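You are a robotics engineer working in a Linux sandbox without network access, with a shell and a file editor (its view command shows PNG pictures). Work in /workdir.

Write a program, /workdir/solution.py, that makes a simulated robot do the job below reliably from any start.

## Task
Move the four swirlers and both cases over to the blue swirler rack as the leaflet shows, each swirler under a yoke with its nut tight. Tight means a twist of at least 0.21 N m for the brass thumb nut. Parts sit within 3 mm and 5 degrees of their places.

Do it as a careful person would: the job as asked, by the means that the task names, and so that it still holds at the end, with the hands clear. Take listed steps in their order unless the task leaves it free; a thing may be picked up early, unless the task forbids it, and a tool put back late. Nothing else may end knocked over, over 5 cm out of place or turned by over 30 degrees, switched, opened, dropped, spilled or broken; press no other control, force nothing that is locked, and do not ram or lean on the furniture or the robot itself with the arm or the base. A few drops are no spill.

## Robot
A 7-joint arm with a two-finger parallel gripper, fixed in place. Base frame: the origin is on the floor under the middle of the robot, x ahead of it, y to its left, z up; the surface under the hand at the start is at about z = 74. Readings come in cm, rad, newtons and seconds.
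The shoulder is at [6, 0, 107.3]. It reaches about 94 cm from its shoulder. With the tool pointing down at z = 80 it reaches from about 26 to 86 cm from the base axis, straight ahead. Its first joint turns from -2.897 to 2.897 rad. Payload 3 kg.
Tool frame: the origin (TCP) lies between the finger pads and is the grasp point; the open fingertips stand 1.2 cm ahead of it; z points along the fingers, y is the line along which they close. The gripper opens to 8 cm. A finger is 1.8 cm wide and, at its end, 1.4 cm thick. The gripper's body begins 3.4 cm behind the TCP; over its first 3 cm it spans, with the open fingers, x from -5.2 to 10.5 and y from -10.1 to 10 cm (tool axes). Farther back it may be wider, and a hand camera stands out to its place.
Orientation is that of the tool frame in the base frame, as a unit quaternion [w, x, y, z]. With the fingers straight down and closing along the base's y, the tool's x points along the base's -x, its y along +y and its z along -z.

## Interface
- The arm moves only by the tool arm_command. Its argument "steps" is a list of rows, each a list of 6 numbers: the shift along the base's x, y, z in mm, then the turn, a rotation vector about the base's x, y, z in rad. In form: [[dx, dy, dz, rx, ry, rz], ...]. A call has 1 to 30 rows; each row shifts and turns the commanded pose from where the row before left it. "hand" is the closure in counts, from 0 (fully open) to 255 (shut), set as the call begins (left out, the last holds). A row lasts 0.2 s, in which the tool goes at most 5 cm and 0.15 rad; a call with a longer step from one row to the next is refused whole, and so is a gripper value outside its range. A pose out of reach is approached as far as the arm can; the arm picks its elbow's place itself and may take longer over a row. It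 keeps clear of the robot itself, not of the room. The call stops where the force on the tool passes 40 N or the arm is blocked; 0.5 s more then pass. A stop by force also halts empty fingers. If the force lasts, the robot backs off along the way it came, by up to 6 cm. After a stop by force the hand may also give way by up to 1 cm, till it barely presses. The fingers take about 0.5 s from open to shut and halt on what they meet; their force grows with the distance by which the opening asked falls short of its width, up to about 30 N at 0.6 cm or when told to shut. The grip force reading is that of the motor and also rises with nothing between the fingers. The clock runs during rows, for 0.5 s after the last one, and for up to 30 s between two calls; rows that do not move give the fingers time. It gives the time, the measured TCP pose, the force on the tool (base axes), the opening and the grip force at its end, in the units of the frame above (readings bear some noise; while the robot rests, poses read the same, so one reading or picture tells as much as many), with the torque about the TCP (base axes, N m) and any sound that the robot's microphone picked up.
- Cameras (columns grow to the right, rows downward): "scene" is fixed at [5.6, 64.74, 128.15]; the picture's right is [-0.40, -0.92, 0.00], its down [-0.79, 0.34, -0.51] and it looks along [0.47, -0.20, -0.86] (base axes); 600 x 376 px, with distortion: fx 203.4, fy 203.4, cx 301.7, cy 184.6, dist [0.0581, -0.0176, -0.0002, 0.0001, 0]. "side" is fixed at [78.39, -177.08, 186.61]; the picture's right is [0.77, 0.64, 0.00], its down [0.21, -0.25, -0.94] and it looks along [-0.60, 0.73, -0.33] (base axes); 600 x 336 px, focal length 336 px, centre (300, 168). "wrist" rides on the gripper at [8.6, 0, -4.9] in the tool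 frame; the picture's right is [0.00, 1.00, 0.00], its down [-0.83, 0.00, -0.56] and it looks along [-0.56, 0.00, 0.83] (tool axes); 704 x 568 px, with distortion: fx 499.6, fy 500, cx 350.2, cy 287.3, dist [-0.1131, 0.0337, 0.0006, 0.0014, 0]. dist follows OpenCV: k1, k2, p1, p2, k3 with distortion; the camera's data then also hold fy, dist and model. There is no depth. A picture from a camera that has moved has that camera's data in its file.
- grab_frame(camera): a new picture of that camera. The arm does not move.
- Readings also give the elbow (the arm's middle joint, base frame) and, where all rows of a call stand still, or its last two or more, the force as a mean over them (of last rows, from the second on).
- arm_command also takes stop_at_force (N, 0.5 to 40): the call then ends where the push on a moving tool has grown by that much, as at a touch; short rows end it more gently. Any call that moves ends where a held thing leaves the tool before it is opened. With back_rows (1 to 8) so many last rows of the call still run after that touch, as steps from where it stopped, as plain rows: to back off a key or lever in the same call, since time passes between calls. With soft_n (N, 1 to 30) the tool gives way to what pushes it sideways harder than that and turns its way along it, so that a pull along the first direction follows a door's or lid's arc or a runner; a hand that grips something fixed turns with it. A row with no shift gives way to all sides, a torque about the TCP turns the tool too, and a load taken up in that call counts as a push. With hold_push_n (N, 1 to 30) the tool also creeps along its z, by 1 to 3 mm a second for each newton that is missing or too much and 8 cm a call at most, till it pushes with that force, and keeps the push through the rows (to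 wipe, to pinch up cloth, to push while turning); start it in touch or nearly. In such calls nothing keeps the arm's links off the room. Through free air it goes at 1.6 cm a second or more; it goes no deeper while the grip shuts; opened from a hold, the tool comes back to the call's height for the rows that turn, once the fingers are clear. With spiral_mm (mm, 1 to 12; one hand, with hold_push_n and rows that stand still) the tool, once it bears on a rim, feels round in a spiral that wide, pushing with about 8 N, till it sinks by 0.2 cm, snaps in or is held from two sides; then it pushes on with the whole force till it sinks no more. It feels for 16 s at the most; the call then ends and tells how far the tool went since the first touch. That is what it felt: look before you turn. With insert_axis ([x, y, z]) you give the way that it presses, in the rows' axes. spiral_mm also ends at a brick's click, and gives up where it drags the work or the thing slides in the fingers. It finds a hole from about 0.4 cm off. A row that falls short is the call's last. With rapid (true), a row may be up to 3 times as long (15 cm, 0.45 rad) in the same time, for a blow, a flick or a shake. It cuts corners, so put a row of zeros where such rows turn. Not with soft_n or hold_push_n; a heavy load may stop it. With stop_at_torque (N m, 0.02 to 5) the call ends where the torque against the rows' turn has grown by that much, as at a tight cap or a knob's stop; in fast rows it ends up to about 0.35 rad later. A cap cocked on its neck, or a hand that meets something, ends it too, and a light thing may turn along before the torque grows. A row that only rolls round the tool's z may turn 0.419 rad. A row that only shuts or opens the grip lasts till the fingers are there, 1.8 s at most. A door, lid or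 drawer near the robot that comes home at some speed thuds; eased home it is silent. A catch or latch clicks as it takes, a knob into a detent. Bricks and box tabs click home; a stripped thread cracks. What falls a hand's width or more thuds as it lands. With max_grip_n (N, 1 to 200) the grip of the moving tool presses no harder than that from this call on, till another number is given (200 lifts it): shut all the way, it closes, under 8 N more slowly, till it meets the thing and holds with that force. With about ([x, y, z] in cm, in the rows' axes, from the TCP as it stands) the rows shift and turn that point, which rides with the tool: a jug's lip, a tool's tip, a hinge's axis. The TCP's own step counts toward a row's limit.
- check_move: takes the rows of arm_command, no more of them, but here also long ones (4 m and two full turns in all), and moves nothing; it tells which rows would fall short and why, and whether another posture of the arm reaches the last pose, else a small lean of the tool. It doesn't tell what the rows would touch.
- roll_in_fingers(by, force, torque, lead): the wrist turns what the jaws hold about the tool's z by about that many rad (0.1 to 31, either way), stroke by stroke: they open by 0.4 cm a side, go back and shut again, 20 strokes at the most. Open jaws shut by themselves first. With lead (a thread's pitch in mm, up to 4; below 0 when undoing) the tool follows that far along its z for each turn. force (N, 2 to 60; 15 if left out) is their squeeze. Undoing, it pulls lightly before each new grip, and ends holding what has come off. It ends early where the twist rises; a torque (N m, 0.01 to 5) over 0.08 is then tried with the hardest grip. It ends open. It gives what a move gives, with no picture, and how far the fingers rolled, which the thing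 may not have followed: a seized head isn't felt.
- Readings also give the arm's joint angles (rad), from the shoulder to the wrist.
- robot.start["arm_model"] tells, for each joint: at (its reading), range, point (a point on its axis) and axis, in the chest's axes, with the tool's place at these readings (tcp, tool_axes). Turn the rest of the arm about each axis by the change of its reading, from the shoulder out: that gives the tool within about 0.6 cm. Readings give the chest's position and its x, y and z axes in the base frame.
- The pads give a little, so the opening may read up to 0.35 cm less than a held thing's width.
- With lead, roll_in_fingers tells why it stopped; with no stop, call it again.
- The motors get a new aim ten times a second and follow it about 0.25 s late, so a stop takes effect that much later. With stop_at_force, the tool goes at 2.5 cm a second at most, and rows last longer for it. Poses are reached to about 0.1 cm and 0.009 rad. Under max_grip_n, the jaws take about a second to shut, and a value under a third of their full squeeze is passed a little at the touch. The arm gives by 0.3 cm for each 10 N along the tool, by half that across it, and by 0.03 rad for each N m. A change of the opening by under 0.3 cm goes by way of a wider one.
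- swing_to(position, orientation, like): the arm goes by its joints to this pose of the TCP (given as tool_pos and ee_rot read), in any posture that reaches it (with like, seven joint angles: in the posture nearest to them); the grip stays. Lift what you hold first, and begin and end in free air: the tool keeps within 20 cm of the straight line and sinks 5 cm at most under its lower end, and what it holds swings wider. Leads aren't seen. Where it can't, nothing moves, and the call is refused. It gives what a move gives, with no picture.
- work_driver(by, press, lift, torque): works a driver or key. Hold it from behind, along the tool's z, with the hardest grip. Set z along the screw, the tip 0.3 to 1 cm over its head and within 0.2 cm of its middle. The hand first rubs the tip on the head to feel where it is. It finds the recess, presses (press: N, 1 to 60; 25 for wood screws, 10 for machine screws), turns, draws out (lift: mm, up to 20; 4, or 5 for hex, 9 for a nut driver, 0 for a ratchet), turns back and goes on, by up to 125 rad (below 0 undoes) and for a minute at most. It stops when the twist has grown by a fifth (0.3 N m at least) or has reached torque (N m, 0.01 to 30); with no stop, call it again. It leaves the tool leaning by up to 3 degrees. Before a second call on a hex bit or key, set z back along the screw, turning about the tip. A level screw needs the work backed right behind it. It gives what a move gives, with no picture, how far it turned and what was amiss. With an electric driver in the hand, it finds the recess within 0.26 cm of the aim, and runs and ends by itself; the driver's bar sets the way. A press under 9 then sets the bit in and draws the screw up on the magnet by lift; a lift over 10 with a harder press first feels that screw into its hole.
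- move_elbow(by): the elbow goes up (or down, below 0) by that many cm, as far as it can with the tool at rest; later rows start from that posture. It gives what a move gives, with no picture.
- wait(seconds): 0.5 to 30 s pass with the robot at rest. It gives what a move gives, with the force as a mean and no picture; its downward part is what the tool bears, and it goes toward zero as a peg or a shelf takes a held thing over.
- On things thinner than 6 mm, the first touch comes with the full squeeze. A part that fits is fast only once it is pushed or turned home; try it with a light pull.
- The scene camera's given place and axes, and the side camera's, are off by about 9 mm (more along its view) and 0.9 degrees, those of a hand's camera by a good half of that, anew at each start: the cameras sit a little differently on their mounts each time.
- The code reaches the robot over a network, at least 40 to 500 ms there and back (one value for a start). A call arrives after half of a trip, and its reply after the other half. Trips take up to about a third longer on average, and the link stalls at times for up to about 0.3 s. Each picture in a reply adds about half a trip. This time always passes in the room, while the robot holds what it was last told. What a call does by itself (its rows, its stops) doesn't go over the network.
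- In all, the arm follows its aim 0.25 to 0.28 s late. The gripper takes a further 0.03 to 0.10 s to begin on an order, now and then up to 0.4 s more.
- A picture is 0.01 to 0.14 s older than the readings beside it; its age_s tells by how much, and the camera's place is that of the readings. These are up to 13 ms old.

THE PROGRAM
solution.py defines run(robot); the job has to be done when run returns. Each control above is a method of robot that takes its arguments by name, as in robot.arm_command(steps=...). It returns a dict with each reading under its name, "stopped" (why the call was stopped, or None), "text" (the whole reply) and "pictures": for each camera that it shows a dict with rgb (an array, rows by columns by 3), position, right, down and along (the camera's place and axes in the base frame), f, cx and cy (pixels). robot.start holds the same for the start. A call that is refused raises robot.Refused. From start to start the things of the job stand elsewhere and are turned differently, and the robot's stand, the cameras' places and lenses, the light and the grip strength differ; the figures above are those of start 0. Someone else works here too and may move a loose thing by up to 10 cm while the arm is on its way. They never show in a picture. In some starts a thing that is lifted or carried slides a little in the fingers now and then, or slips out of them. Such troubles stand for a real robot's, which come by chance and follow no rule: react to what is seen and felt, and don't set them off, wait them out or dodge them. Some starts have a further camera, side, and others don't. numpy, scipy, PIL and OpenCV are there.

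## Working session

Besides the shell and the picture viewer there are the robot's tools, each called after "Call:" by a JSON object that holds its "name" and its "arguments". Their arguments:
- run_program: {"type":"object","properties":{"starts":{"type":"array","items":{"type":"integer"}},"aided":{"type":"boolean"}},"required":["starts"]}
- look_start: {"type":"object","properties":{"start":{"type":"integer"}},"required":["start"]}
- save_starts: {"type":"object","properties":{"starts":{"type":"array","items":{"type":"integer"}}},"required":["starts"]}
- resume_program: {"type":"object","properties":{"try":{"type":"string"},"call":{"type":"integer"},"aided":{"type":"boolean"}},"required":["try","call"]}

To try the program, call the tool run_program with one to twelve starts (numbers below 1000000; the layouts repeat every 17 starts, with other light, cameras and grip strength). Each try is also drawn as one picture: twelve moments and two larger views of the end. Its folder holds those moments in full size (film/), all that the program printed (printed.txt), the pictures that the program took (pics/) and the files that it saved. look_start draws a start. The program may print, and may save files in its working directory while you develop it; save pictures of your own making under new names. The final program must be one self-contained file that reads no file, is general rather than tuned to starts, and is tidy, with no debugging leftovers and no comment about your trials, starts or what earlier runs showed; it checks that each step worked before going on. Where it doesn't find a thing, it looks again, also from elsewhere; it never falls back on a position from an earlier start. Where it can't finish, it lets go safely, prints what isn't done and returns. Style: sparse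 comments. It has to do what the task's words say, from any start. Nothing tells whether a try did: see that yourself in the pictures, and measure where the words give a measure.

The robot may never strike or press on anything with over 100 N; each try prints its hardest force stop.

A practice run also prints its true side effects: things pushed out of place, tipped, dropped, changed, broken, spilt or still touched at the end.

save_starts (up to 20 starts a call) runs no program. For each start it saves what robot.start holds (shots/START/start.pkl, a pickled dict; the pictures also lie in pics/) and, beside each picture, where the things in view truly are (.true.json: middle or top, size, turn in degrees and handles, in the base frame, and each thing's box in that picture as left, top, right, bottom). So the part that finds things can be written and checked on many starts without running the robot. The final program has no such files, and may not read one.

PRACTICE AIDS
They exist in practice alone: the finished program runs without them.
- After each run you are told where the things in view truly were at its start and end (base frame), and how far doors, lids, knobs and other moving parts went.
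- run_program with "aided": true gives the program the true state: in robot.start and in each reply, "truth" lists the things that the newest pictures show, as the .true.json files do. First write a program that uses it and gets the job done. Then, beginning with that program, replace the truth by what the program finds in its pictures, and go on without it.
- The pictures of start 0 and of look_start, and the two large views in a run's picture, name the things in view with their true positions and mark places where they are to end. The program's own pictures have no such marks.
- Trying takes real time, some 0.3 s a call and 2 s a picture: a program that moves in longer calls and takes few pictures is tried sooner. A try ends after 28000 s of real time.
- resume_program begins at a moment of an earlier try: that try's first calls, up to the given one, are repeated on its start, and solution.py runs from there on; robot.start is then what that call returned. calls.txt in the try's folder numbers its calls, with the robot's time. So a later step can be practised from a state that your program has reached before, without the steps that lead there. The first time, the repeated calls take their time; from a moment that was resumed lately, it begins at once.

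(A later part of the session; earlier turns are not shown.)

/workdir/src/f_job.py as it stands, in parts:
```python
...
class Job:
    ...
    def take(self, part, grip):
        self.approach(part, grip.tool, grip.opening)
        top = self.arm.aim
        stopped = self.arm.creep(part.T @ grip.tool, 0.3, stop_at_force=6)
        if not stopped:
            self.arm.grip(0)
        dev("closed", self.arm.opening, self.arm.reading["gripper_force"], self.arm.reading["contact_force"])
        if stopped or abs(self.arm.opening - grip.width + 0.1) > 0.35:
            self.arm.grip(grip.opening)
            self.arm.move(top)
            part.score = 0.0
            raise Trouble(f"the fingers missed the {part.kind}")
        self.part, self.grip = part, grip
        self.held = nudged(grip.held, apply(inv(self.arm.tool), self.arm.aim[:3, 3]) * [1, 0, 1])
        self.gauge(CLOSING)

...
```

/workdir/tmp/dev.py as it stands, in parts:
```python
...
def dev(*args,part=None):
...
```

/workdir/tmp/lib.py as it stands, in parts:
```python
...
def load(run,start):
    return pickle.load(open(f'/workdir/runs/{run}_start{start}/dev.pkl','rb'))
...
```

View /workdir/tmp/o.png

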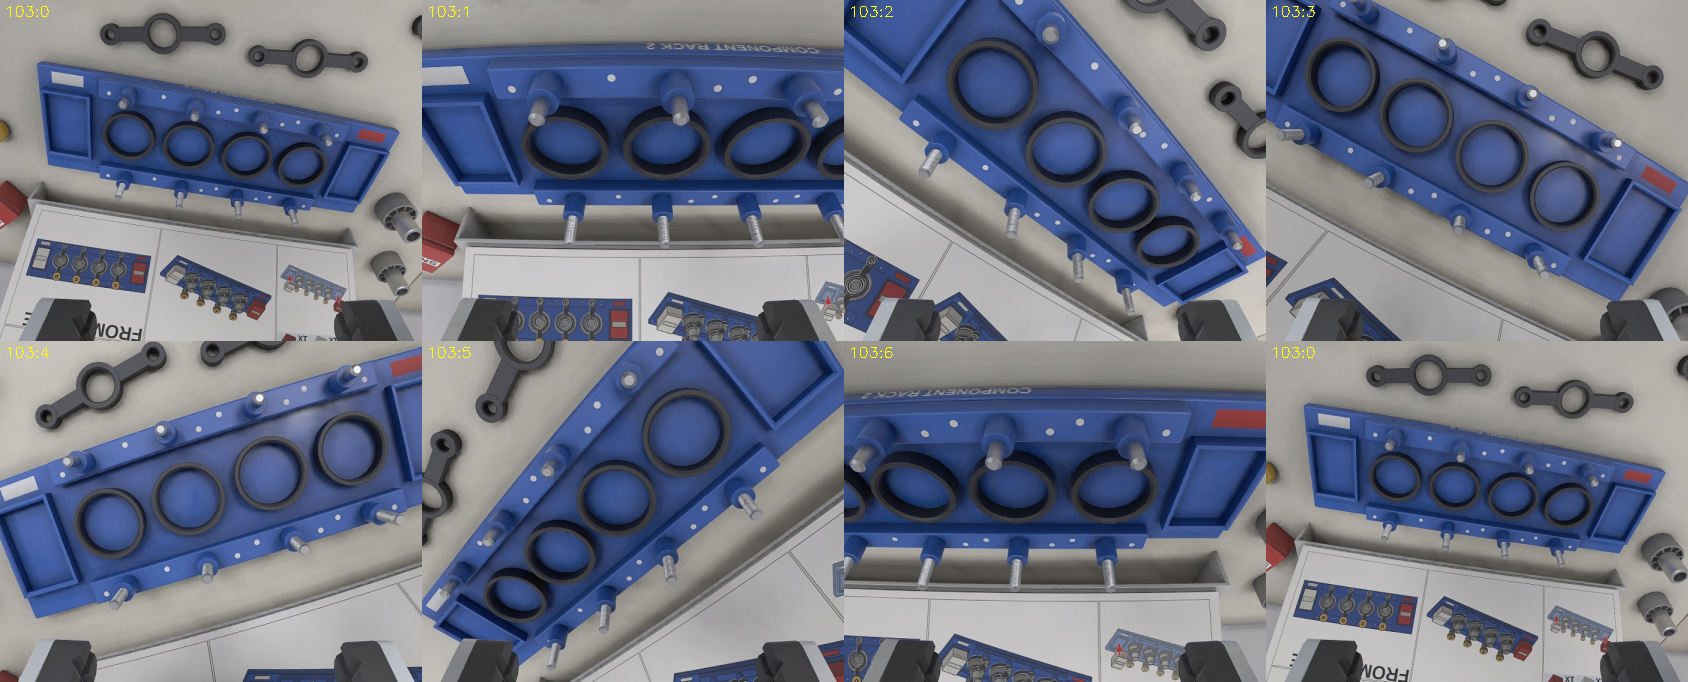

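```bash
cd /workdir && cat > tmp/t40.py <<'E'
import glob,pickle,re,numpy as np
R=[]
for f in sorted(glob.glob('runs/*/dev.pkl')):
    run=f.split('/')[1]
    if int(run[:3])<24: continue
    D=pickle.load(open(f,'rb')); C=D['calls']
    plans=[]
    for l in open(f.replace('.pkl','.txt')):
        m=re.match(r'\s*\d+s c(\d+) p\d+ plan \S+ \[(\S+) (\S+) (\S+) ',l)
        if m: plans.append((int(m[1]),float(m[4]),l.split('|')[1].split('[')[0].strip()))
    for j,(c,z,kind) in enumerate(plans):
        end=plans[j+1][0] if j+1<len(plans) else len(C)
        for i in range(c,min(end,c+25)):
            n,k,o=C[i]
            if n=='arm_command' and k.get('stop_at_force')==6:
                dz=np.array(k['steps']).sum(0)[2]/10
                p=[x for x in C[:i] if x[0] not in('grab_frame','check_move')][-1][2]
                R.append((run,i+1,kind,p['tool_pos'][2]-(z-dz),o['tool_pos'][2]-z,bool(o['stopped']),o['contact_force'][2]));break
A=np.array([r[3:5] for r in R]); ok=(abs(A)<0.6).all(1); A=A[ok]; R=[r for r,o in zip(R,ok) if o]
print(len(A),A.mean(0),A.std(0),np.corrcoef(A.T)[0,1],np.polyfit(A[:,0],A[:,1],1))
print(np.percentile(A[:,1],[0,0.5,1,5,50,95,100]))
b=np.polyfit(A[:,0],A[:,1],1); res=A[:,1]-b[0]*A[:,0]; print(res.std(),np.percentile(res,[0,0.5,1,5,50,95,100]))
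for r in sorted(R,key=lambda r:r[4])[:14]: print(r[:3],round(r[3],2),round(r[4],2),r[5:])
print([r for r in R if r[5]])
E
python3 tmp/t40.py
```

```text
620 [-0.01402618 -0.02132258] [0.0750788  0.06401254] 0.34539218341514133 [ 0.294483   -0.01719211]
[-0.21    -0.17905 -0.17    -0.13    -0.02     0.09     0.19   ]
0.06007311079957225 [-0.19472415 -0.15788376 -0.15404586 -0.11918064 -0.01498137  0.08343888
  0.1726255 ]
('025_start79', 539, 'nut') -0.12 -0.21 (False, -0.1)
('027_start78', 206, 'nut') -0.28 -0.21 (False, 2.4)
('025_start83', 640, 'pin case') 0.05 -0.18 (False, -0.3)
('034_start112', 499, 'nut') -0.09 -0.18 (False, 0.2)
('027_start90', 100, 'swirler') -0.04 -0.17 (False, -0.4)
('030_start101', 404, 'nut') -0.06 -0.17 (False, 0.0)
('034_start121', 353, 'nut') -0.15 -0.17 (False, 0.8)
('029_start213', 101, 'swirler') -0.04 -0.17 (False, 0.4)
('034_start118', 171, 'yoke') -0.15 -0.17 (True, -0.4)
('025_start79', 80, 'swirler') -0.16 -0.16 (False, 0.4)
('027_start75', 101, 'swirler') -0.11 -0.16 (False, 0.2)
('027_start90', 304, 'nut') -0.11 -0.16 (False, -0.3)
('029_start213', 646, 'target case') -0.05 -0.16 (False, 0.3)
('030_start104', 620, 'pin case') -0.02 -0.16 (False, -0.5)
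[('034_start118', 171, 'yoke', np.float64(-0.14711799999999187), -0.1699999999999875, True, -0.4)]
```

```bash
cd /workdir && cat tmp/dev.py; cat tmp/ev.sh; cat src/d_scene.py
```

```text
# ---- development harness
import pickle, traceback, time
class _Dev: pics=[]; events=[]; calls=[]; truth=None; t=0; job=None; lines=[]
_KIND={'small swirler':'swirler','neck yoke':'yoke','brass thumb nut':'nut','pin case':'pin case','target case':'target case'}
def _fmt(a):
    if isinstance(a,(float,np.floating)): return f'{a:.2f}'
    if isinstance(a,(list,tuple,np.ndarray)): return '['+' '.join(_fmt(x) for x in a)+']'
    return str(a)
def dev(*args,part=None):
    line=f'{_Dev.t:.0f}s c{len(_Dev.calls)} p{len(_Dev.pics)-1} '+' '.join(_fmt(a) for a in args)
    if part is not None:
        line+=f' | {part.kind} {_fmt(apply(inv(_Dev.job.scene.rack.T),part.middle))} tilt {np.degrees(tilt_of(part.T)):.0f}'
        tr=[t for t in _Dev.truth or () if _KIND.get(t['name'])==part.kind and 'centre' in t]
        if tr and args[0]!='plan':
            t=min(tr,key=lambda t:norm(t['centre']-part.middle)); line+=f" err {_fmt(part.middle-t['centre'])} truetilt {t.get('tilt')}"
            if part.kind not in ROUND: line+=f" dyaw {np.degrees(wrap(yaw_of(part.T)-np.radians(t['yaw']+90),np.pi)):.1f}"
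        _Dev.events.append((args[0],len(_Dev.pics)-1,part.kind,part.T.copy()))
    _Dev.lines.append(line)
class _Robot:
    def __init__(s,r): s.r=r; s.start=r.start; s.Refused=r.Refused
    def __getattr__(s,n):
        def call(**k):
            try: out=getattr(s.r,n)(**k); j=_Dev.job
            except s.Refused as e: dev('NOTE refused',n,str(e)[:300]); raise
            _Dev.calls.append((n,k,{a:b for a,b in out.items() if a not in('pictures','truth')})); _Dev.t=out.get('t',_Dev.t)
            if n=='grab_frame':
                _Dev.truth=out.get('truth'); p=dict(out['pictures'][k['camera']]); p['png']=cv2.imencode('.png',p.pop('rgb'))[1]
                _Dev.pics.append(dict(pic=p,truth=_Dev.truth,tool=j.arm.tool,opening=j.arm.opening,mount=j.mount,rack=j.scene and j.scene.rack.T,call=len(_Dev.calls),
                    state=j.scene and dict(table=j.scene.table,frame=j.scene.frame,leaflet=j.scene.leaflet.T,bare=np.packbits(j.scene.bare),pots=[b.T for b in j.scene.pots],aim=j.arm.aim,held=j.held,parts=[(b.kind,b.T.copy(),b.score,b.placed,b is j.part) for b in j.scene.parts])))
            elif n!='check_move':
                extra=[l for l in out['text'].splitlines() if 'sound' in l.lower() or 'heard' in l.lower()]
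                st=out.get('stopped')
                if st and 'as much as was asked' not in st and 'amount asked' not in st: extra.append(st)
                if extra: dev('NOTE',*extra)
            return out
        return call
_run,_init=run,Job.__init__
def _hook(s,r): _init(s,r); _Dev.job=s
Job.__init__=_hook
def run(robot):
    try: _run(_Robot(robot))
    except Exception: dev('CRASH',traceback.format_exc()); print(traceback.format_exc()[-300:])
    finally:
        open('dev.txt','w').write('\n'.join(_Dev.lines)+'\n')
        pickle.dump(dict(pics=_Dev.pics,events=_Dev.events,calls=_Dev.calls),open('dev.pkl','wb'))
#!/bin/bash
r=$1; shift; for s in "$@"; do echo "== $s"; /workdir/tmp/v.sh $r $s 1 3000 | grep -E "${PAT:-DROP|locate|TROUBLE|draw |NOTE|relax|plan ([2-9]|1[0-9]|inf)|FAILED|CRASH}" | grep -v 'sank and\|slipped' | awk '{k=$4 $5 $6 $7; if(k!=p&&k!=q)print; q=p; p=k}' | sed 's/ err \[[^]]*\]//; s/ dyaw.*//; s/\(\.[0-9]\)[0-9] /\1 /g' | cut -c1-130 | head -${N:-24}; done


# ---------------------------------------------------------------- the scene

FIELD = (58, 28)
SURE = 0.55
PAD = 0.3
# How freely a held part may have shifted and turned, in the tool's axes.
CLOSING = np.array([0.1, 0.08, 0.02, 0.01, 0.015, 0.08])
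SLIDING = np.array([0.05, 0.04, 0.1, 0.01, 0.015, 0.08])
SWINGING = np.array([0.25, 0.05, 0.3, 0.03, 0.3, 0.15])


class Scene:
    """What is known of the table: the rack, the parts and what stands in the way."""

    def __init__(self, rack, shots):
        self.rack, self.frame = Body(RACK, rack), rack @ level(0, 2)
        self.parts, self.pots = [], []
        front = apply(rack, lattice(span(-25, 25, 1), span(-14, -8, 1), [0]))
        self.table = np.median(np.concatenate([sample(shot.rgb, shot.project(front))[in_view(shot, front, ())]
                                               for shot in shots]), axis=0)
        self.cells = apply(self.frame, lattice(*(span(-half, half, 1) for half in FIELD), [0]))
        self.bare = np.zeros(len(self.cells), bool)
        shifts = lattice(span(-4, 4, 0.2), span(-1, 1, 0.2), [0]) @ rack[:3, :3].T
        leaflet = search(shots[0], LEAFLET, [rack @ pose((0, 10.3, 4.1), (1.082, 0, 0))], shifts)[1]
        self.leaflet = Body(LEAFLET_ROOM, fit(shots, LEAFLET, leaflet, 0.3 * ON_TABLE, reach=0.5))
        self.backdrop = Body(BACKDROP, rack)
        self.fixed = [self.rack, self.leaflet, self.backdrop, Body(PEDESTAL, np.eye(4))]

    @property
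    def z(self):
        return self.frame[2, 3]

    @property
    def plan(self):
        return np.float32(self.bare).reshape(2 * FIELD[0] + 1, -1)

    def bodies(self, but=None):
        return [body for body in self.fixed + self.pots + self.parts if body is not but]

    def found(self):
        return [part for part in self.parts if part.score]

    def screens(self, part):
        """The bodies that may hide some of the part."""
        return self.fixed[:3] + [p for p in self.found() if p is not part and apart(p.T, part.T) < 14]

    def exposed(self, part, tool):
        """The share of a part that no other body hides from the hand camera at a tool pose."""
        return np.mean(~hidden(part.points[::5], apply(tool, CAMERA), self.screens(part)))

    def loose(self, kind):
        return [part for part in self.found() if part.kind == kind and not part.placed]

    def neighbours(self, part):
        return [other for kind in COUNTS for other in self.loose(kind) if 0 < apart(other.T, part.T) < 22]

    def stands(self, part):
        """Whether a part stands upright on the table."""
        return tilt_of(part.T) < 0.1 and abs(part.points[:, 2].max() - self.z - part.shape.high[2]) < 0.3

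    def missing(self, kind):
        return COUNTS[kind] - sum(part.kind == kind for part in self.found())

    def move_rack(self, T):
        for part in self.parts:
            if part.placed:
                part.T = T @ inv(self.rack.T) @ part.T
        self.rack.T = T

    def note(self, shot):
        """Takes in the rack's place and the bare table from a new picture."""
        shot.tints = shot.colours(self.table)
        self.bare |= sample(shot.tints["table"] * shot.free, shot.project(self.cells)) > 0.9
        rack, count = fit_rack(shot, self.rack.T, (0.6, 0.3, 0.12))
        if count >= 4:
            self.move_rack(rack)
        elif (rack := match_rack(shot, self.z, 0.2)) is not None:
            self.move_rack(rack)

    def rate(self, shot, part, T):
        return likeness(shot, shot.tints[part.kind], part.shape, T, self.screens(part))

    def track(self, shot, part):
        """Follows a part that lies near its last place; its score falls to 0 if it isn't there."""
        yaws = [0] if part.kind in ROUND and tilt_of(part.T) < 0.1 else span(-0.15, 0.15, 0.05)
        guess = search(shot, part.shape, [nudged(part.T, turn=yaw * UP) for yaw in yaws], square(1, 0.2))[1]
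        fits = [fit([shot], part.shape, T, ON_TABLE, others=self.screens(part)) for T in (part.T, guess)]
        score, T = max(((self.rate(shot, part, T)[0], T) for T in fits), key=lambda rated: rated[0])
        part.T, part.score = (T, score) if score > 0.8 * SURE else (part.T, 0.0)

    def gone(self, shot, part):
        """Whether the picture shows bare table where a part was; the part then counts as lost."""
        score, seen = self.rate(shot, part, part.T)
        if seen > 0.45 and score < 0.12:
            inside = apply(part.T, part.shape.inside)
            pixels = shot.project(inside[in_view(shot, inside, self.screens(part))])
            if sample(shot.tints["table"], pixels).mean() > 0.3:
                part.score = 0.0
        return not part.score

    def in_place(self, shot, part, place):
        """Whether the picture shows a part at a place in the rack's frame; the part then counts as placed."""
        home = self.rack.T @ place
        T = fit([shot], part.shape, home, 0.2 * ON_TABLE, others=self.screens(part), reach=0.2)
        score = self.rate(shot, part, T)[0]
        part.place = None
        if score > 0.4 and apart(T, home) < 0.3 and norm(turn_between(T, home)) < 0.08:
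            part.T, part.score, part.place = T, score, place
        dev("confirm", score, apart(T, home), part=part)
        return part.placed

    def track_held(self, shot, part, spread):
        """Follows a part that may have slid or swung in the fingers."""
        pads = shot.tool @ level(z=PAD)

        def best(xs, zs, pitches, spread):
            yaws = span(-0.18, 0.18, 0.03) if part.kind == "yoke" else [0]
            poses = [pads @ pose(turn=turn) @ inv(pads) @ part.T for turn in lattice([0], pitches, yaws)]
            guess = search(shot, part.shape, poses, lattice(xs, [0], zs) @ pads[:3, :3].T, 0.2)[1]
            fits = [fit([shot], part.shape, part.T, spread, pads, start=T) for T in (part.T, guess)]
            rated = [(self.rate(shot, part, T), T) for T in fits]
            return max((((score - 0.4) * seen, score, T) for (score, seen), T in rated), key=lambda found: found[0])

        found = best(span(-0.15, 0.15, 0.15), span(-0.15, 0.6, 0.15), [0], spread)
        if found[1] < 0.72 and spread is not CLOSING:
            other = best(span(-0.75, 0.75, 0.15), span(-0.6, 1.05, 0.15), span(-0.56, 0.56, 0.07), SWINGING)
            if other[0] > 1.2 * max(found[0], 0) and other[1] > found[1] + 0.05:
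                found = other
        _, part.score, part.T = found

    def discover(self, shot, kind):
        """Adds the parts of a kind that the picture shows standing on the table."""
        shape = SHAPES[kind]
        colour = shot.tints[kind] * shot.free * (1 - self.leaflet.silhouette(shot))
        yaws = [0] if kind in ROUND else np.arange(0, np.pi, np.pi / 30)
        shifts = square(1.25, 0.25) if shape.high[2] < 2 else square(2.7, 0.3)
        for _, spot in spots(shot, colour, shape, self.frame, FIELD):
            cost, T = search(shot, shape, [level(*spot, yaw) for yaw in yaws], shifts)
            if cost < 0.7:
                T = fit([shot], shape, T, ON_TABLE)
                score, seen = likeness(shot, shot.tints[kind], shape, T, self.fixed[:3])
                self.admit(Body(shape, T, kind, score * min(seen + 0.1, 1)))

    def review(self, shots, near):
        """Follows the loose parts near a point; those that the pictures fail to show count as lost."""
        for part in [part for part in self.found() if not part.placed and norm(part.middle - near) < 16]:
            ratings = [self.rate(shot, part, part.T) for shot in shots]
            if max([score for score, seen in ratings if seen > 0.7], default=1) < SURE:
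                self.track(shots[np.argmax(ratings, axis=0)[1]], part)

    def evidence(self, shot, kind):
        """1 where a picture has a kind's colour and nothing known explains that, -1 where it clearly lacks it."""
        def covered(bodies):
            mask = np.max([body.silhouette(shot) for body in [self.leaflet, *self.pots, *bodies]], axis=0)
            return cv2.dilate(mask, np.ones((5, 5), np.uint8))

        alike = [part for part in self.found() if part.kind == kind or {part.kind, kind} <= GREY]
        colour = cv2.morphologyEx(shot.tints[kind], cv2.MORPH_CLOSE, np.ones((9, 9), np.uint8))
        return np.float32(shot.free * np.where(colour, 1 - 0.75 * covered(alike), covered(self.found()) - 1.0))

    def locate(self, shots, kind, near):
        """Adds a part that has fallen near a point, however it lies, from pictures taken all round it."""
        shape, axes = SHAPES[kind], (span(-15, 15, 0.3), span(-15, 15, 0.3), span(-0.6, 12, 0.3))
        cells = lattice(*axes) + [*near[:2], self.z]
        taken = np.min([body.distance(cells, 0) for body in self.fixed + self.pots + self.found()]
                       + [cells[:, 2] - self.z], axis=0) < -0.1
        table = cv2.morphologyEx(np.pad(self.plan, 13), cv2.MORPH_CLOSE, np.ones((25, 25), np.uint8))
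        on_table = sample(table, (apply(inv(self.frame), cells)[:, :2] + FIELD + 13)[:, ::-1])
        worth = np.mean([sample(self.evidence(shot, kind), shot.project(cells)) for shot in shots], axis=0)
        worth = (np.minimum(worth, on_table) - 3 * taken).reshape([len(axis) for axis in axes])
        best = Body(shape, pose(near), kind)
        for T in itertools.islice(fill(cells, worth, shape), 25):
            best = max(best, self.settle(shots, Body(shape, T, kind)), key=lambda part: part.score)
            if best.score > 0.8:
                break
        dev("locate", len(shots), best.score, part=best)
        self.admit(best)

    def settle(self, shots, part):
        """Fits a roughly known part to several pictures, and rates it."""
        if part.kind not in ROUND and tilt_of(part.T) > 1.9:
            part.T = part.T @ pose(2 * part.shape.middle, (np.pi, 0, 0))
        for reach in (0.6, 0.3):
            part.T = fit(shots, part.shape, part.T, ANYHOW, pose(part.middle), self.screens(part), reach)
        if part.kind in ROUND:
            part.T = part.T @ level(yaw=np.arctan2(part.T[2, 1], part.T[2, 0]))
        if self.stands(part):
            flat = level(*part.middle[:2], self.z, yaw_of(part.T))
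            part.T = fit(shots, part.shape, flat, ON_TABLE, others=self.screens(part))
        scores, seen = np.transpose([self.rate(shot, part, part.T) for shot in shots])
        gap = min(part.points[:, 2].min() - self.z, *(body.distance(part.points).min() for body in self.screens(part)))
        part.score = scores @ seen / max(seen.sum(), 1.5) * (gap < 1.5)
        return part

    def admit(self, new):
        """Takes in a part that is seen surely enough, in place of a lost one or of those that it overlaps."""
        same = [part for part in self.parts if part.kind == new.kind]
        rivals = [part for part in self.found() if part.distance(apply(new.T, new.shape.inside), 0).min() < -0.2]
        if not rivals and len(same) == COUNTS[new.kind]:
            rivals = [min(same, key=lambda part: (part.placed, part.score, apart(part.T, new.T)))]
        if new.score > SURE and all(new.score > part.score and not part.placed for part in rivals):
            self.parts = [part for part in self.parts if part not in rivals] + [new]

    def discover_pots(self, shot):
        for score, spot in spots(shot, shot.tints["pot"] * shot.free, POT_FOOT, self.frame, FIELD):
            around = sample(shot.tints["table"], shot.project(spot + rim(0, 0, 0, 0, 6.5, 0, 1)[0])).mean()
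            if score > 0.6 and around > 0.45 and all(body.distance(spot[None] + UP) > 3 for body in self.bodies()):
                self.pots.append(Body(POT, pose(spot)))

    def clearings(self, part, shun=None):
        """Places on the bare table with room round them, the roomiest and handiest first."""
        cells = self.cells[cv2.blur(self.plan, (11, 11), borderType=cv2.BORDER_CONSTANT).ravel() > 0.85]
        room = np.min([body.distance(cells + 0.5 * UP, 12) for body in self.bodies(part)], axis=0)
        worth = (np.minimum(room, 9) - 0.2 * abs(norm(cells[:, :2] - SHOULDER[:2], axis=1) - 55)
                 - 0.05 * norm(cells - part.middle, axis=1))
        if shun:
            worth += np.minimum(norm(cells - shun.middle, axis=1), 28)
        found = []
        for cell in cells[np.argsort(-worth)]:
            if len(found) < 6 and all(norm(cell - other) > 5 for other in found):
                found.append(cell)
        return found
```

```bash
cd /workdir && cat src/a_base.py
```

```text
"""Loads the swirler rack: swirlers, yokes, nuts, cases. Lengths are in cm, poses are 4x4 matrices."""
import copy
import itertools
from contextlib import suppress
from functools import cached_property, partial

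import cv2
import numpy as np
from scipy.optimize import least_squares
from scipy.sparse.csgraph import dijkstra
from scipy.spatial.transform import Rotation

TABLE_Z = 74.0
SHOULDER = np.array([6.0, 0.0, 107.3])
CAMERA = np.array([8.6, 0.0, -4.9])

# The rack's frame lies on the table: x runs from the red pocket to the white one, y to the studs.
SEATS = (10.2, 3.4, -3.4, -10.2)
POCKETS = {"pin case": -17.2, "target case": 17.2}
POST_Y, PLATE_Z, POST_Z, YOKE_Z, THREAD_Z, STUD_Z = 5.2, 1.5, 4.5, 5.5, 6.2, 6.9
DOTS = np.array([[x, side * POST_Y + 0.3 * (-1) ** i, 2.75] for side in (-1, 1)
                 for i, x in enumerate((-12.4, -7.6, -6.0, -0.8, 1.0, 6.8, 12.4))])


class Trouble(Exception):
    """A step did not work."""


# ---------------------------------------------------------------- geometry

def pose(at=(0, 0, 0), turn=(0, 0, 0)):
    T = np.eye(4)
    T[:3, :3] = Rotation.from_rotvec(np.array(turn, float)).as_matrix()
    T[:3, 3] = at
    return T


def level(x=0.0, y=0.0, z=0.0, yaw=0.0):
    return pose((x, y, z), (0, 0, yaw))


UP = np.array([0.0, 0.0, 1.0])
DOWN = pose(turn=(0, np.pi, 0))
inv = np.linalg.inv
norm = np.linalg.norm


def apply(T, points):
    return np.asarray(points, float) @ T[:3, :3].T + T[:3, 3]


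def nudged(T, shift=(0, 0, 0), turn=(0, 0, 0)):
    """T shifted, and turned about its own origin, in the base's axes."""
    N = pose(turn=turn) @ T
    N[:3, 3] = T[:3, 3] + shift
    return N


def turn_between(A, B):
    return Rotation.from_matrix(B[:3, :3] @ A[:3, :3].T).as_rotvec()


def apart(A, B):
    return norm(A[:2, 3] - B[:2, 3])


def wrap(angle, period=2 * np.pi):
    return (angle + period / 2) % period - period / 2


def yaw_of(T):
    return np.arctan2(T[1, 0] - T[0, 1], T[0, 0] + T[1, 1])


def tilt_of(T):
    return np.arccos(np.clip(T[2, 2], -1, 1))


def bearing(point):
    return np.arctan2(point[1] - SHOULDER[1], point[0] - SHOULDER[0])


def span(low, high, step):
    return np.linspace(low, high, int(np.ceil((high - low) / step - 1e-6)) + 1)


def lattice(*axes):
    return np.stack(np.meshgrid(*axes, indexing="ij"), -1).reshape(-1, len(axes)).astype(float)


def unit(vectors):
    return vectors / (norm(vectors, axis=-1, keepdims=True) + 1e-9)


def square(half, step):
    return lattice(span(-half, half, step), span(-half, half, step), [0])


def finger(opening, side):
    """Points of one finger in the tool's frame."""
    x, share, z = lattice(span(-0.9, 0.9, 0.6), (0, 0.5, 1), span(-3.4, 1.2, 0.5)).T
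    inner, outer = (np.interp(z, (-2.8, -0.7, 1.2), ys) for ys in ((1, 0, 0), (2.7, 1.55, 1.4)))
    return np.c_[x, side * (opening / 2 + inner + share * (outer - inner)), z]


# ---------------------------------------------------------------- pictures

def sample(image, uv):
    flat = np.asarray(uv, np.float32).reshape(-1, 2)
    rows = np.resize(flat, (len(flat) // 1024 + 1, 1024, 2))
    out = cv2.remap(image, rows, None, cv2.INTER_LINEAR, borderMode=cv2.BORDER_CONSTANT)
    return out.reshape(-1, *image.shape[2:])[:len(flat)].reshape(*np.shape(uv)[:-1], *image.shape[2:])


class Shot:
    """A picture with its camera; mount corrects the camera's given place."""

    def __init__(self, data, mount=np.eye(4), tool=None, opening=8.0):
        self.rgb = np.asarray(data["rgb"], np.float32)
        self.given = pose(data["position"])
        axes = np.array([data["right"], data["down"], data["along"]], float).T
        self.given[:3, :3] = Rotation.from_matrix(axes).as_matrix()
        self.T = self.given @ mount
        self.focal = np.array([data["f"], data.get("fy", data["f"])], float)
        self.centre = np.array([data["cx"], data["cy"]], float)
        self.dist = np.array(data.get("dist", np.zeros(5)), float)
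        self.tool, self.opening = tool, opening

    def project(self, points, T=None):
        T = self.T if T is None else T
        q = (np.asarray(points) - T[:3, 3]) @ T[:3, :3]
        depth = np.maximum(q[..., 2], 0.5)
        x, y = q[..., 0] / depth, q[..., 1] / depth
        k1, k2, p1, p2, k3 = self.dist
        r = np.minimum(x * x + y * y, 3.0)
        gain = 1 + r * (k1 + r * (k2 + r * k3)) + 2 * (p1 * y + p2 * x)
        return np.stack([x * gain + p2 * r, y * gain + p1 * r], -1) * self.focal + self.centre

    def on_plane(self, uv, z):
        flat = (np.reshape(uv, (-1, 1, 2)) - self.centre) / self.focal
        flat = cv2.undistortPoints(flat, np.eye(3), self.dist).reshape(-1, 2)
        rays = np.c_[flat, np.ones(len(flat))] @ self.T[:3, :3].T
        return self.T[:3, 3] + rays * (z - self.T[2, 3]) / np.minimum(rays[:, 2:], -0.05)

    def outline(self, points):
        mask = np.zeros(self.rgb.shape[:2], np.uint8)
        uv = np.clip(self.project(points), -5000, 5000).astype(np.int32)
        return cv2.fillConvexPoly(mask, cv2.convexHull(uv), 1)

    @cached_property
    def blue(self):
        red, green, blue = cv2.split(cv2.GaussianBlur(self.rgb, (0, 0), 0.7))
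        return np.clip(((blue - np.maximum(red, green)) / (blue + 10) - 0.2) / 0.25, 0, 1)

    @cached_property
    def dots(self):
        """Middles of the small light spots that have blue all round them."""
        red = cv2.GaussianBlur(self.rgb[..., 0], (0, 0), 0.7)
        ground = cv2.morphologyEx(red, cv2.MORPH_OPEN, np.ones((27, 27), np.uint8))
        _, labels, stats, _ = cv2.connectedComponentsWithStats((red > 1.4 * ground + 28).astype(np.uint8))
        found = []
        for i, (x, y, w, h, area) in enumerate(stats):
            inside = 5 <= x <= red.shape[1] - w - 5 and 5 <= y <= red.shape[0] - h - 5
            if not (inside and 8 <= area <= 700 and area > 0.55 * w * h and max(w, h) < 2.3 * min(w, h)):
                continue
            box = np.s_[y - 5:y + h + 5, x - 5:x + w + 5]
            away = cv2.distanceTransform((labels[box] != i).astype(np.uint8), cv2.DIST_L2, 3)
            rim = (away > 2.5) & (away < 4.5)
            if np.mean(self.blue[box][rim] > 0.15) > 0.95:
                weight = np.clip(red[box] - np.median(red[box][rim]) - 5, 0, None) * (away <= 2.5) + 1e-9
                rows, columns = np.mgrid[box]
                found.append([np.average(columns, weights=weight), np.average(rows, weights=weight)])
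        return np.reshape(found, (-1, 2))

    @cached_property
    def free(self):
        """1 where the fingers don't block the view."""
        mask = np.pad(np.ones(np.subtract(self.rgb.shape[:2], 8), np.uint8), 4)
        for side in (-1, 1):
            covered = self.outline(apply(self.tool, finger(self.opening, side)))
            mask[cv2.dilate(covered, np.ones((9, 9), np.uint8)) > 0] = 0
        return mask

    @cached_property
    def slopes(self):
        smooth = cv2.GaussianBlur(self.rgb, (0, 0), 0.9)
        return cv2.Scharr(smooth, -1, 1, 0) / 32, cv2.Scharr(smooth, -1, 0, 1) / 32

    @cached_property
    def faint(self):
        """The least slope that counts as an edge."""
        return 0.8 + 2.2 * np.percentile(norm(self.slopes[0][::3, ::3], axis=2), 40)

    @cached_property
    def edge_gaps(self):
        """For each of eight directions, every pixel's distance from an edge that faces that way."""
        dx, dy = self.slopes
        edges = cv2.Canny((50 * dx).astype(np.int16), (50 * dy).astype(np.int16),
                          30 * self.faint, 60 * self.faint, L2gradient=True) > 0
        facing = np.arctan2(2 * (dx * dy).sum(2), (dx * dx - dy * dy).sum(2)) / 2
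        others = [~edges | (abs(wrap(facing - k * np.pi / 8, np.pi)) > 0.4) for k in range(8)]
        return np.array([cv2.distanceTransform(mask.astype(np.uint8), cv2.DIST_L2, 3) for mask in others])

    def across(self, points, tangents):
        """Pixels of edge points and the directions across the edges there."""
        uv = self.project(points)
        along = self.project(points + 0.01 * tangents) - uv
        return uv, unit(along[:, ::-1] * [1, -1])

    def find_edges(self, uv, normals, reach):
        """How far along each normal the likeliest edge lies, and how sure it is."""
        steps = np.arange(-np.ceil(reach) - 0.5, np.ceil(reach) + 0.6, 0.5)
        dx, dy = (sample(slope, uv[:, None] + steps[:, None] * normals[:, None]) for slope in self.slopes)
        nx, ny = normals.T[:, :, None, None]
        slope, askew = norm(dx * nx + dy * ny, axis=2), norm(dx * ny - dy * nx, axis=2)[:, 1:-1]
        before, here, after = slope[:, :-2], slope[:, 1:-1], slope[:, 2:]
        peak = (here > before) & (here >= after) & (here > self.faint) & (askew < 0.6 * here)
        sure = peak * here / (here + 2 * self.faint)
        offset = steps[1:-1] + 0.25 * (after - before) / np.maximum(2 * here - before - after, 1e-6) * peak
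        best = np.arange(len(uv)), (sure * np.exp(-(offset / reach) ** 2)).argmax(1)
        return offset[best], sure[best]

    def colours(self, table):
        """For each kind of part, 1 where the picture has its colour; table is the table's colour."""
        red, green, blue = cv2.split((cv2.GaussianBlur(self.rgb, (0, 0), 1.2) + 1) / np.float32(table))
        grey = (blue > 1.035 * red) & (blue < 1.45 * red) & (green < 1.17 * red) & (green > 0.9 * red)
        masks = {"swirler": grey & (red < 1.1) | (red < 0.55) & (abs(blue - red) < 0.25 * red),
                 "yoke": grey & (red < 0.58),
                 "nut": (blue < 0.76 * green) & (green > 0.6 * red) & (green < 1.15 * red),
                 "pin case": (green < 0.58 * red) & (blue > 0.72 * green) & (blue < 0.7 * red),
                 "target case": grey & (red > 0.6) | (self.rgb.min(2) > 245),
                 "pot": (red < 0.45) & (abs(blue - red) < 0.25 * red),
                 "table": (abs(blue / red - 0.94) < 0.1) & (abs(green / red - 0.98) < 0.05) & (red > 0.5)}
        return {kind: np.float32(mask) for kind, mask in masks.items()}


# ---------------------------------------------------------------- the rack

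def rack_guesses(shot):
    """(score, place) for the blue patches of the rack's size within reach."""
    axis = np.arange(-100.0, 101.0)
    cells = lattice(axis, axis, [TABLE_Z + 2])
    plan = sample(shot.blue, shot.project(cells)).reshape(len(axis), -1)
    x, y = np.mgrid[-26:27, -26:27]
    score = np.zeros_like(plan)
    for yaw in np.arange(0, np.pi, np.pi / 24):
        c, s = np.cos(yaw), np.sin(yaw)
        out = np.maximum(abs(c * x + s * y) - 20.5, abs(c * y - s * x) - 6.4)
        body, around = out < 0, (out > 1) & (out < 5)
        score = np.maximum(score, cv2.filter2D(plan, -1, body / body.sum() - 2 * around / around.sum()))
    score = score.ravel() * (norm(cells[:, :2] - SHOULDER[:2], axis=1) < 85)
    guesses = []
    while score.max() > 0.12 and len(guesses) < 2:
        place = cells[score.argmax()]
        guesses.append((score.max(), place))
        score[norm(cells - place, axis=1) < 25] = 0
    return guesses


def pair_dots(shot, rack, within):
    """Those of the rack's dots that the shot shows near their places, with their pixels."""
    if not len(shot.dots):
        return DOTS[:0], shot.dots
    seen = shot.on_plane(shot.dots, rack[2, 3] + DOTS[0, 2])
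    gaps = norm(apply(rack, DOTS)[:, None] - seen, axis=2)
    near = gaps.min(1) < within
    return DOTS[near], shot.dots[gaps.argmin(1)[near]]


def lay_over(model, seen, z):
    """The level pose that best takes the model's points to the seen ones."""
    a, b = model[:, :2] @ [1, 1j], seen[:, :2] @ [1, 1j]
    yaw = np.angle(np.vdot(a - a.mean(), b - b.mean()))
    at = b.mean() - a.mean() * np.exp(1j * yaw)
    return level(at.real, at.imag, z, yaw)


def fit_rack(shot, rack, steps):
    """The rack's pose from its dots, paired ever more closely, and the number of them."""
    for within in steps:
        model, uv = pair_dots(shot, rack, within)
        if len(model) < 3:
            return rack, 0
        rack = lay_over(model, shot.on_plane(uv, rack[2, 3] + DOTS[0, 2]), rack[2, 3])
    return rack, len(model)


def match_rack(shot, z, within):
    """The rack's pose from its pattern of dots, wherever it is in the shot, or None."""
    if len(shot.dots) < 8:
        return None
    seen = shot.on_plane(shot.dots, z + DOTS[0, 2])
    lengths = norm(seen[:, None] - seen, axis=2)
    tries = []
    for pair in itertools.combinations(DOTS, 2):
        length = norm(pair[0] - pair[1])
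        for ends in np.argwhere(abs(lengths - length) < within) if 10 < length < 16 else ():
            rack = lay_over(np.array(pair), seen[ends], z)
            gaps = norm(apply(rack, DOTS)[:, None] - seen, axis=2).min(1)
            if apply(inv(rack), SHOULDER)[1] < 0:
                tries.append((np.minimum(gaps, 1.5 * within).sum(), rack))
    if not tries:
        return None
    rack, count = fit_rack(shot, min(tries, key=lambda t: t[0])[1], (1.5 * within, within))
    return rack if count >= 8 else None


def calibrate(shots, rack):
    """The hand camera's error on its mount and the rack's pose, from the dots in several views, or None."""
    owns = [match_rack(shot, rack[2, 3], 0.6) for shot in shots]
    pairs = [pair_dots(shot, own, 0.6) if own is not None and apart(own, rack) < 3 else pair_dots(shot, rack, 0)
             for shot, own in zip(shots, owns)]

    def misses(x):
        mount, T, jitter = pose(x[:3], x[3:6]), level(*x[6:10]), x[10:].reshape(-1, 2, 3)
        pixels = [shot.project(apply(T, model), shot.given @ mount @ pose(0.01 * shift, 0.0003 * turn)) - uv
                  for shot, (model, uv), (shift, turn) in zip(shots, pairs, jitter)]
        return np.r_[x[:3] / 0.5, x[3:6] / 0.01, x[10:], np.concatenate(pixels).ravel() / 0.1]

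    x = np.r_[np.zeros(6), rack[:3, 3], yaw_of(rack), np.zeros(6 * len(shots))]
    for scale, within in ((100, 0.4), (20, 0.2), (3, 0.1), (3, 0.1)):
        x = least_squares(misses, x, loss="soft_l1", f_scale=scale, x_scale="jac", max_nfev=25).x
        mount, rack = pose(x[:3], x[3:6]), level(*x[6:10])
        for shot in shots:
            shot.T = shot.given @ mount
        pairs = [pair_dots(shot, rack, within) for shot in shots]
    sound = sum(len(uv) >= 6 for _, uv in pairs) >= 5 and np.median(abs(misses(x))) < 3 and abs(x[10:]).max() < 12
    return (mount, rack) if sound else None
```

```bash
cd /workdir && cat src/b_parts.py
```

```text
# ---------------------------------------------------------------- shapes

def block(half_x, half_y, foot, top, x=0.0, y=0.0):
    return x, y, half_x, half_y, 0.0, foot, top


def disc(radius, foot, top, x=0.0, y=0.0):
    return x, y, 0.0, 0.0, radius, foot, top


def beyond(a, b):
    return np.hypot(np.maximum(a, 0), np.maximum(b, 0)) + np.minimum(np.maximum(a, b), 0)


def rim(x, y, half_x, half_y, radius, z, step):
    """Points round a level outline, and their outward normals."""
    if radius:
        normals = np.exp(1j * span(0, 2 * np.pi, min(step / radius, 0.4))[1:])
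        points = radius * normals
    else:
        sides = [(1j ** k, out + 1j * t) for k, (out, half) in enumerate([(half_x, half_y), (half_y, half_x)] * 2)
                 for t in span(0.2 - half, half - 0.2, step)]
        normals, points = np.array([(normal, normal * point) for normal, point in sides]).T
    return (np.c_[x + points.real, y + points.imag, np.full(len(points), z)],
            np.c_[normals.real, normals.imag, np.zeros(len(points))])


class Shape:
    """Upright blocks and discs, less some holes; marks are outlines drawn on it."""

    def __init__(self, solids, holes=(), marks=(), step=0.3):
        self.prisms, self.count = np.array([*solids, *holes], np.float32), len(solids)
        self.marks, self.step = marks, step
        x, y, half_x, half_y, radius, foot, top = np.array(solids).T
        self.low = np.array([(x - half_x - radius).min(), (y - half_y - radius).min(), foot.min()])
        self.high = np.array([(x + half_x + radius).max(), (y + half_y + radius).max(), top.max()])
        self.middle = (self.low + self.high) / 2

    def distance(self, points, within=np.inf):
        """Signed distance from the surface; above within it is only a lower bound."""
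        gaps = np.maximum(self.low - points, points - self.high).max(-1)
        near = gaps < within
        px, py, pz = np.float32(points[near].T[..., None])
        x, y, half_x, half_y, radius, foot, top = self.prisms.T
        each = beyond(beyond(abs(px - x) - half_x, abs(py - y) - half_y) - radius, np.maximum(foot - pz, pz - top))
        gaps[near] = np.maximum(each[:, :self.count].min(1), -each[:, self.count:].min(1, initial=np.inf))
        return gaps

    @cached_property
    def inside(self):
        points = lattice(*(span(low + 0.2, high - 0.2, 2 * self.step) for low, high in zip(self.low, self.high)))
        return points[self.distance(points) < -0.15]

    @cached_property
    def stencils(self):
        """Filters that answer to the shape's plan, turned in steps, on a half-centimetre grid."""
        axis = np.arange(-9, 9.1, 0.5)
        cells = lattice(axis, axis, [0.4 * self.high[2]]).reshape(len(axis), -1, 3)
        plans = [self.distance(apply(level(yaw=yaw), cells)) for yaw in np.arange(0, np.pi, np.pi / 18)]
        masks = [(plan < 0.1, (plan > 0.7) & (plan < 2.2)) for plan in plans]
        return [body / body.sum() - around / around.sum() for body, around in masks]

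    @cached_property
    def creases(self):
        """Rows of point, tangent and outward direction along the sharp edges and marks."""
        rows = []
        for *plan, foot, top in self.prisms:
            for z in (foot, top):
                points, normals = rim(*plan, z, self.step)
                ways = np.array([a * normals + b * UP for a in (-1, 1) for b in (-1, 1)])
                solid = self.distance(points + 0.02 * ways) < 0
                outward = -(ways * solid[..., None]).sum(0)
                rows += list(np.stack([points, np.cross(UP, normals), outward], 1)[solid.sum(0) % 2 == 1])
            x, y, half_x, half_y, radius = plan
            for a, b, z in () if radius else lattice((-1, 1), (-1, 1), span(foot, top, self.step)[1:-1]):
                rows.append([(x + a * half_x, y + b * half_y, z), UP, (a, b, 0)])
        for *plan, _, top in self.marks:
            rows += [[point, np.cross(UP, normal), UP] for point, normal in zip(*rim(*plan, top, self.step))]
        return np.array(rows)

    def edges(self, eye):
        """Points and tangents of the edges that can be seen from eye."""
        rows = [self.creases]
        for x, y, _, _, radius, foot, top in self.prisms[:self.count]:
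            toward = complex(eye[0] - x, eye[1] - y)
            for side in (-1, 1) if 0 < radius < 0.7 * abs(toward) else ():
                out = np.exp(1j * (np.angle(toward) + side * np.arccos(radius / abs(toward))))
                rows.append([[(x + radius * out.real, y + radius * out.imag, z), UP, (out.real, out.imag, 0)]
                             for z in span(foot + 0.15, top - 0.15, self.step)])
        points, tangents, outward = np.concatenate(rows).transpose(1, 0, 2)
        seen = ~self.hides(points + 0.015 * outward, eye)
        return points[seen], tangents[seen]

    def hides(self, points, eye, depth=0.0):
        way = points + np.geomspace(0.05, 12, 22)[:, None, None] * unit(eye - points)
        return (self.distance(way, 0) < -depth).any(0)


CASE = [block(3.4, 2.1, 0, 3), block(3.46, 2.16, 2.65, 3.75)]
SHAPES = {
    "swirler": Shape([disc(2.4, 0, 2.8), disc(1.28, 1, 6.17)], [disc(0.84, -1, 6.171)], [disc(2.12, 2.8, 2.8)]),
    "yoke": Shape([disc(1.9, 0, 1), block(POST_Y, 0.63, 0, 1), disc(1, 0, 1, -POST_Y), disc(1, 0, 1, POST_Y)],
                  [disc(radius, -0.001, 1.001, x) for radius, x in ((1.42, 0), (0.54, -POST_Y), (0.54, POST_Y))]),
    "nut": Shape([disc(1.355, 0.53, 1.6), disc(0.8, 0, 1)], [disc(0.46, -0.001, 1.601)], step=0.15),
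    "pin case": Shape(CASE, marks=[block(0.68, 1.85, 3.8, 3.8)]),
    "target case": Shape(CASE, marks=[block(0.68, 1.85, 3.8, 3.8)]),
}
RACK = Shape([block(20.5, 6.4, 0, PLATE_Z)] + [block(13.3, 1, 0, 2.7, 0, y) for y in (-POST_Y, POST_Y)]
             + [block(2.68, 3.98, 0, 2.5, x) for x in POCKETS.values()]
             + [prism for x in SEATS for prism in (disc(2.9, 0, 2.5, x), disc(0.8, 0, POST_Z, x, -POST_Y),
                                                   disc(0.8, 0, POST_Z, x, POST_Y), disc(0.4, 0, 6, x, -POST_Y),
                                                   disc(0.4, 0, STUD_Z, x, POST_Y))],
             [block(2.28, 3.58, PLATE_Z, 2.6, x) for x in POCKETS.values()]
             + [disc(2.5, PLATE_Z, 2.6, x) for x in SEATS])
# The riser under the leaflet and the wall behind it, in the rack's frame.
BACKDROP = Shape([block(22.3, 10, 0, 4.15, 0, 20.2), block(100, 5, 0, 100, 0, 34.8)])
LEAFLET = Shape([block(21, 14.85, -0.2, 0, 0, 14.85)], marks=[block(20, 13.85, 0, 0, 0, 14.85)], step=0.8)
LEAFLET_ROOM = Shape([block(21.1, 15, -1.2, 0.1, 0, 14.85)])
POT_FOOT, POT = Shape([disc(4, 0, 1)]), Shape([disc(5, 0, 10.5)])
PEDESTAL = Shape([disc(12.5, 0, 125, SHOULDER[0])])

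COUNTS = {"swirler": 4, "yoke": 4, "nut": 4, "pin case": 1, "target case": 1}
ROUND, GREY = {"swirler", "nut"}, {"swirler", "yoke", "target case"}
QUARTER = np.pi / 2


class Body:
    def __init__(self, shape, T, kind=None, score=0.0):
        self.shape, self.T, self.kind, self.score = shape, T, kind, score
        self.place = None

    @property
    def placed(self):
        return self.place is not None

    @property
    def points(self):
        return apply(self.T, self.shape.creases[:, 0])

    @property
    def middle(self):
        return apply(self.T, self.shape.middle)

    def distance(self, points, within=np.inf):
        return self.shape.distance(apply(inv(self.T), points), within)

    def silhouette(self, shot):
        return np.max([shot.outline(apply(self.T, np.r_[rim(*plan, foot, 1)[0], rim(*plan, top, 1)[0]]))
                       for *plan, foot, top in self.shape.prisms[:self.shape.count]], axis=0)


# ---------------------------------------------------------------- finding parts

ON_TABLE = np.array([1.0, 1.0, 0, 0, 0, 0.2])
ANYHOW = np.array([0.5, 0.5, 0.5, 0.2, 0.2, 0.2])


def hidden(points, eye, bodies):
    behind = np.zeros(len(points), bool)
    for body in bodies:
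        into = inv(body.T)
        behind[~behind] = body.shape.hides(apply(into, points[~behind]), apply(into, eye), 0.05)
    return behind


def in_view(shot, points, others):
    seen = sample(shot.free, shot.project(points)) > 0
    seen[seen] = ~hidden(points[seen], shot.T[:3, 3], others)
    return seen


def edges_in(shot, shape, T):
    points, tangents = shape.edges(apply(inv(T), shot.T[:3, 3]))
    return apply(T, points), tangents @ T[:3, :3].T


def pixels_per_cm(shot, T):
    return shot.focal[0] / max(apply(inv(shot.T), T[:3, 3])[2], 5)


def search(shot, shape, poses, shifts, slack=0.3):
    """The one of the poses, shifted by one of the shifts, whose edges lie nearest to the picture's."""
    best = (np.inf, poses[0])
    height, width = shot.free.shape
    for T in poses:
        points, tangents = (rows[::2] for rows in edges_in(shot, shape, T))
        if not len(points):
            continue
        nx, ny = shot.across(points, tangents)[1].T
        facing = np.round(np.arctan2(ny, nx) * 8 / np.pi).astype(int) % 8
        u, v = np.clip(shot.project(points + shifts[:, None]).round(), 0, (width - 1, height - 1)).astype(int).T
        gaps = shot.edge_gaps[facing[:, None], v, u] / (slack * pixels_per_cm(shot, T))
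        costs = np.where(shot.free[v, u], np.minimum(gaps, 1), 0.7).mean(0)
        if costs.min() < best[0]:
            best = costs.min(), nudged(T, shifts[costs.argmin()])
    return best


def fit(shots, shape, T, spread, frame=None, others=(), reach=0.3, start=None):
    """T moved onto the pictures' edges; spread tells how freely it may shift and turn in frame."""
    frame = pose(T[:3, 3]) if frame is None else frame
    own, x = inv(frame) @ T, np.zeros(6)
    if start is not None:
        T, change = start, inv(frame) @ start @ inv(own)
        x = np.r_[change[:3, 3], turn_between(np.eye(4), change)] / spread
    for share in (1, 0.7, 0.45, 0.3, 0.2):
        rows = []
        for shot in shots:
            points, tangents = edges_in(shot, shape, T)
            seen = in_view(shot, points, others)
            if seen.sum() < 12:
                continue
            uv, normals = shot.across(points[seen], tangents[seen])
            within = max(share * reach * pixels_per_cm(shot, T), 2)
            moved = [shot.project(apply(frame @ pose(d[:3], d[3:]) @ inv(frame), points[seen]))
                     for d in 1e-4 * np.eye(6)]
            slopes = ((moved - uv) * normals).sum(2).T * 1e4 * spread
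            offsets, sure = shot.find_edges(uv, normals, within)
            rows.append(np.c_[slopes, offsets + slopes @ x, sure, np.full(len(uv), within)])
        if not rows:
            break
        rows = np.concatenate(rows)
        slopes, (offsets, sure, within) = rows[:, :6], rows[:, 6:].T
        for _ in range(4):
            weights = 0.5 * sure / (1 + ((offsets - slopes @ x) / (0.4 * within)) ** 2)
            x = np.linalg.solve(slopes.T * weights @ slopes + np.eye(6), slopes.T * weights @ offsets)
        T = frame @ pose(*(x * spread).reshape(2, 3)) @ own
    return T


def likeness(shot, colour, shape, T, others=()):
    """How well the picture shows the shape at T, and the share of it that is in view, both from 0 to 1."""
    points, tangents = edges_in(shot, shape, T)
    seen, inside = in_view(shot, points, others), apply(T, shape.inside)
    inside = inside[in_view(shot, inside, others)]
    if seen.sum() < 12 or not len(inside):
        return 0.0, 0.0
    within = max(0.06 * pixels_per_cm(shot, T), 1.3)
    offsets, sure = shot.find_edges(*shot.across(points[seen], tangents[seen]), within)
    coloured = min(sample(colour, shot.project(inside)).mean() / 0.6, 1)
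    return np.mean((sure > 0) & (abs(offsets) < within)) * coloured, seen.mean()


def spots(shot, colour, shape, frame, half):
    """(score, point) on the plane of frame, within half of its origin, for colour patches of the shape's size."""
    xs, ys = (np.arange(-h, h + 0.1, 0.5) for h in half)
    cells = apply(frame, lattice(xs, ys, [0]))
    plan = sample(colour, shot.project(cells + shape.middle)).reshape(len(xs), -1)
    score = np.max([cv2.filter2D(plan, -1, stencil) for stencil in shape.stencils], axis=0).ravel()
    found = []
    while score.max() > 0.25 and len(found) < 8:
        found.append((score.max(), cells[score.argmax()]))
        score[norm(cells - found[-1][1], axis=1) < 4] = 0
    return found


def fill(cells, worth, shape):
    """Distinct poses in which the shape takes in the most worth from a grid of cells, the best first."""
    def rated(at, turns):
        index = (points @ turns.as_matrix().transpose(0, 2, 1) + at[:, None] - cells[0]) / step + 0.5
        return worth[tuple(np.clip(index, 0, np.subtract(worth.shape, 1)).astype(int).T)].mean(0)

    random, step = np.random.default_rng(0), norm(cells[1] - cells[0])
    skin = shape.creases[::4, 0] - 0.15 * shape.creases[::4, 2]
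    points = random.permutation(np.r_[shape.inside, skin])[:160] - shape.middle
    chances = np.maximum(worth.ravel() - 0.3, 1e-6) ** 2
    turns = Rotation.from_quat(random.normal(size=(20000, 4)))
    at = random.choice(cells, 20000, p=chances / chances.sum()) - turns.apply(random.choice(points, 20000))
    best = np.argsort(-rated(at, turns))[:120]
    for spread in np.geomspace(1, 0.1, 12):
        shifts, twists = spread * random.normal(size=(2, 4800, 3)) * (np.arange(4800)[:, None] % 40 > 0)
        at, turns = at[best.repeat(40)] + 0.6 * shifts, Rotation.from_rotvec(0.35 * twists) * turns[best.repeat(40)]
        scores = rated(at, turns)
        best = scores.reshape(120, 40).argmax(1) + 40 * np.arange(120)
    found = []
    for i in sorted(best[scores[best] > 0.2], key=lambda i: -scores[i]):
        T = pose(at[i], turns[i].as_rotvec()) @ pose(-shape.middle)
        if all(shape.distance(apply(inv(other) @ T, shape.creases[:, 0])).max() > 0.25 * shape.high[1]
               for other in found):
            found.append(T)
            yield T
```

```bash
cd /workdir && sed -i 's/self.arm.creep(part.T @ grip.tool, 0.3, stop_at_force=6)/self.arm.creep(part.T @ grip.tool, stop_at_force=6)/' src/f_job.py && ./build.sh && df -h /workdir | tail -1 && du -sh runs
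```

```text
1871 solution.py
/dev/vda        252G   12G   70G  15% /
11G	runs
```

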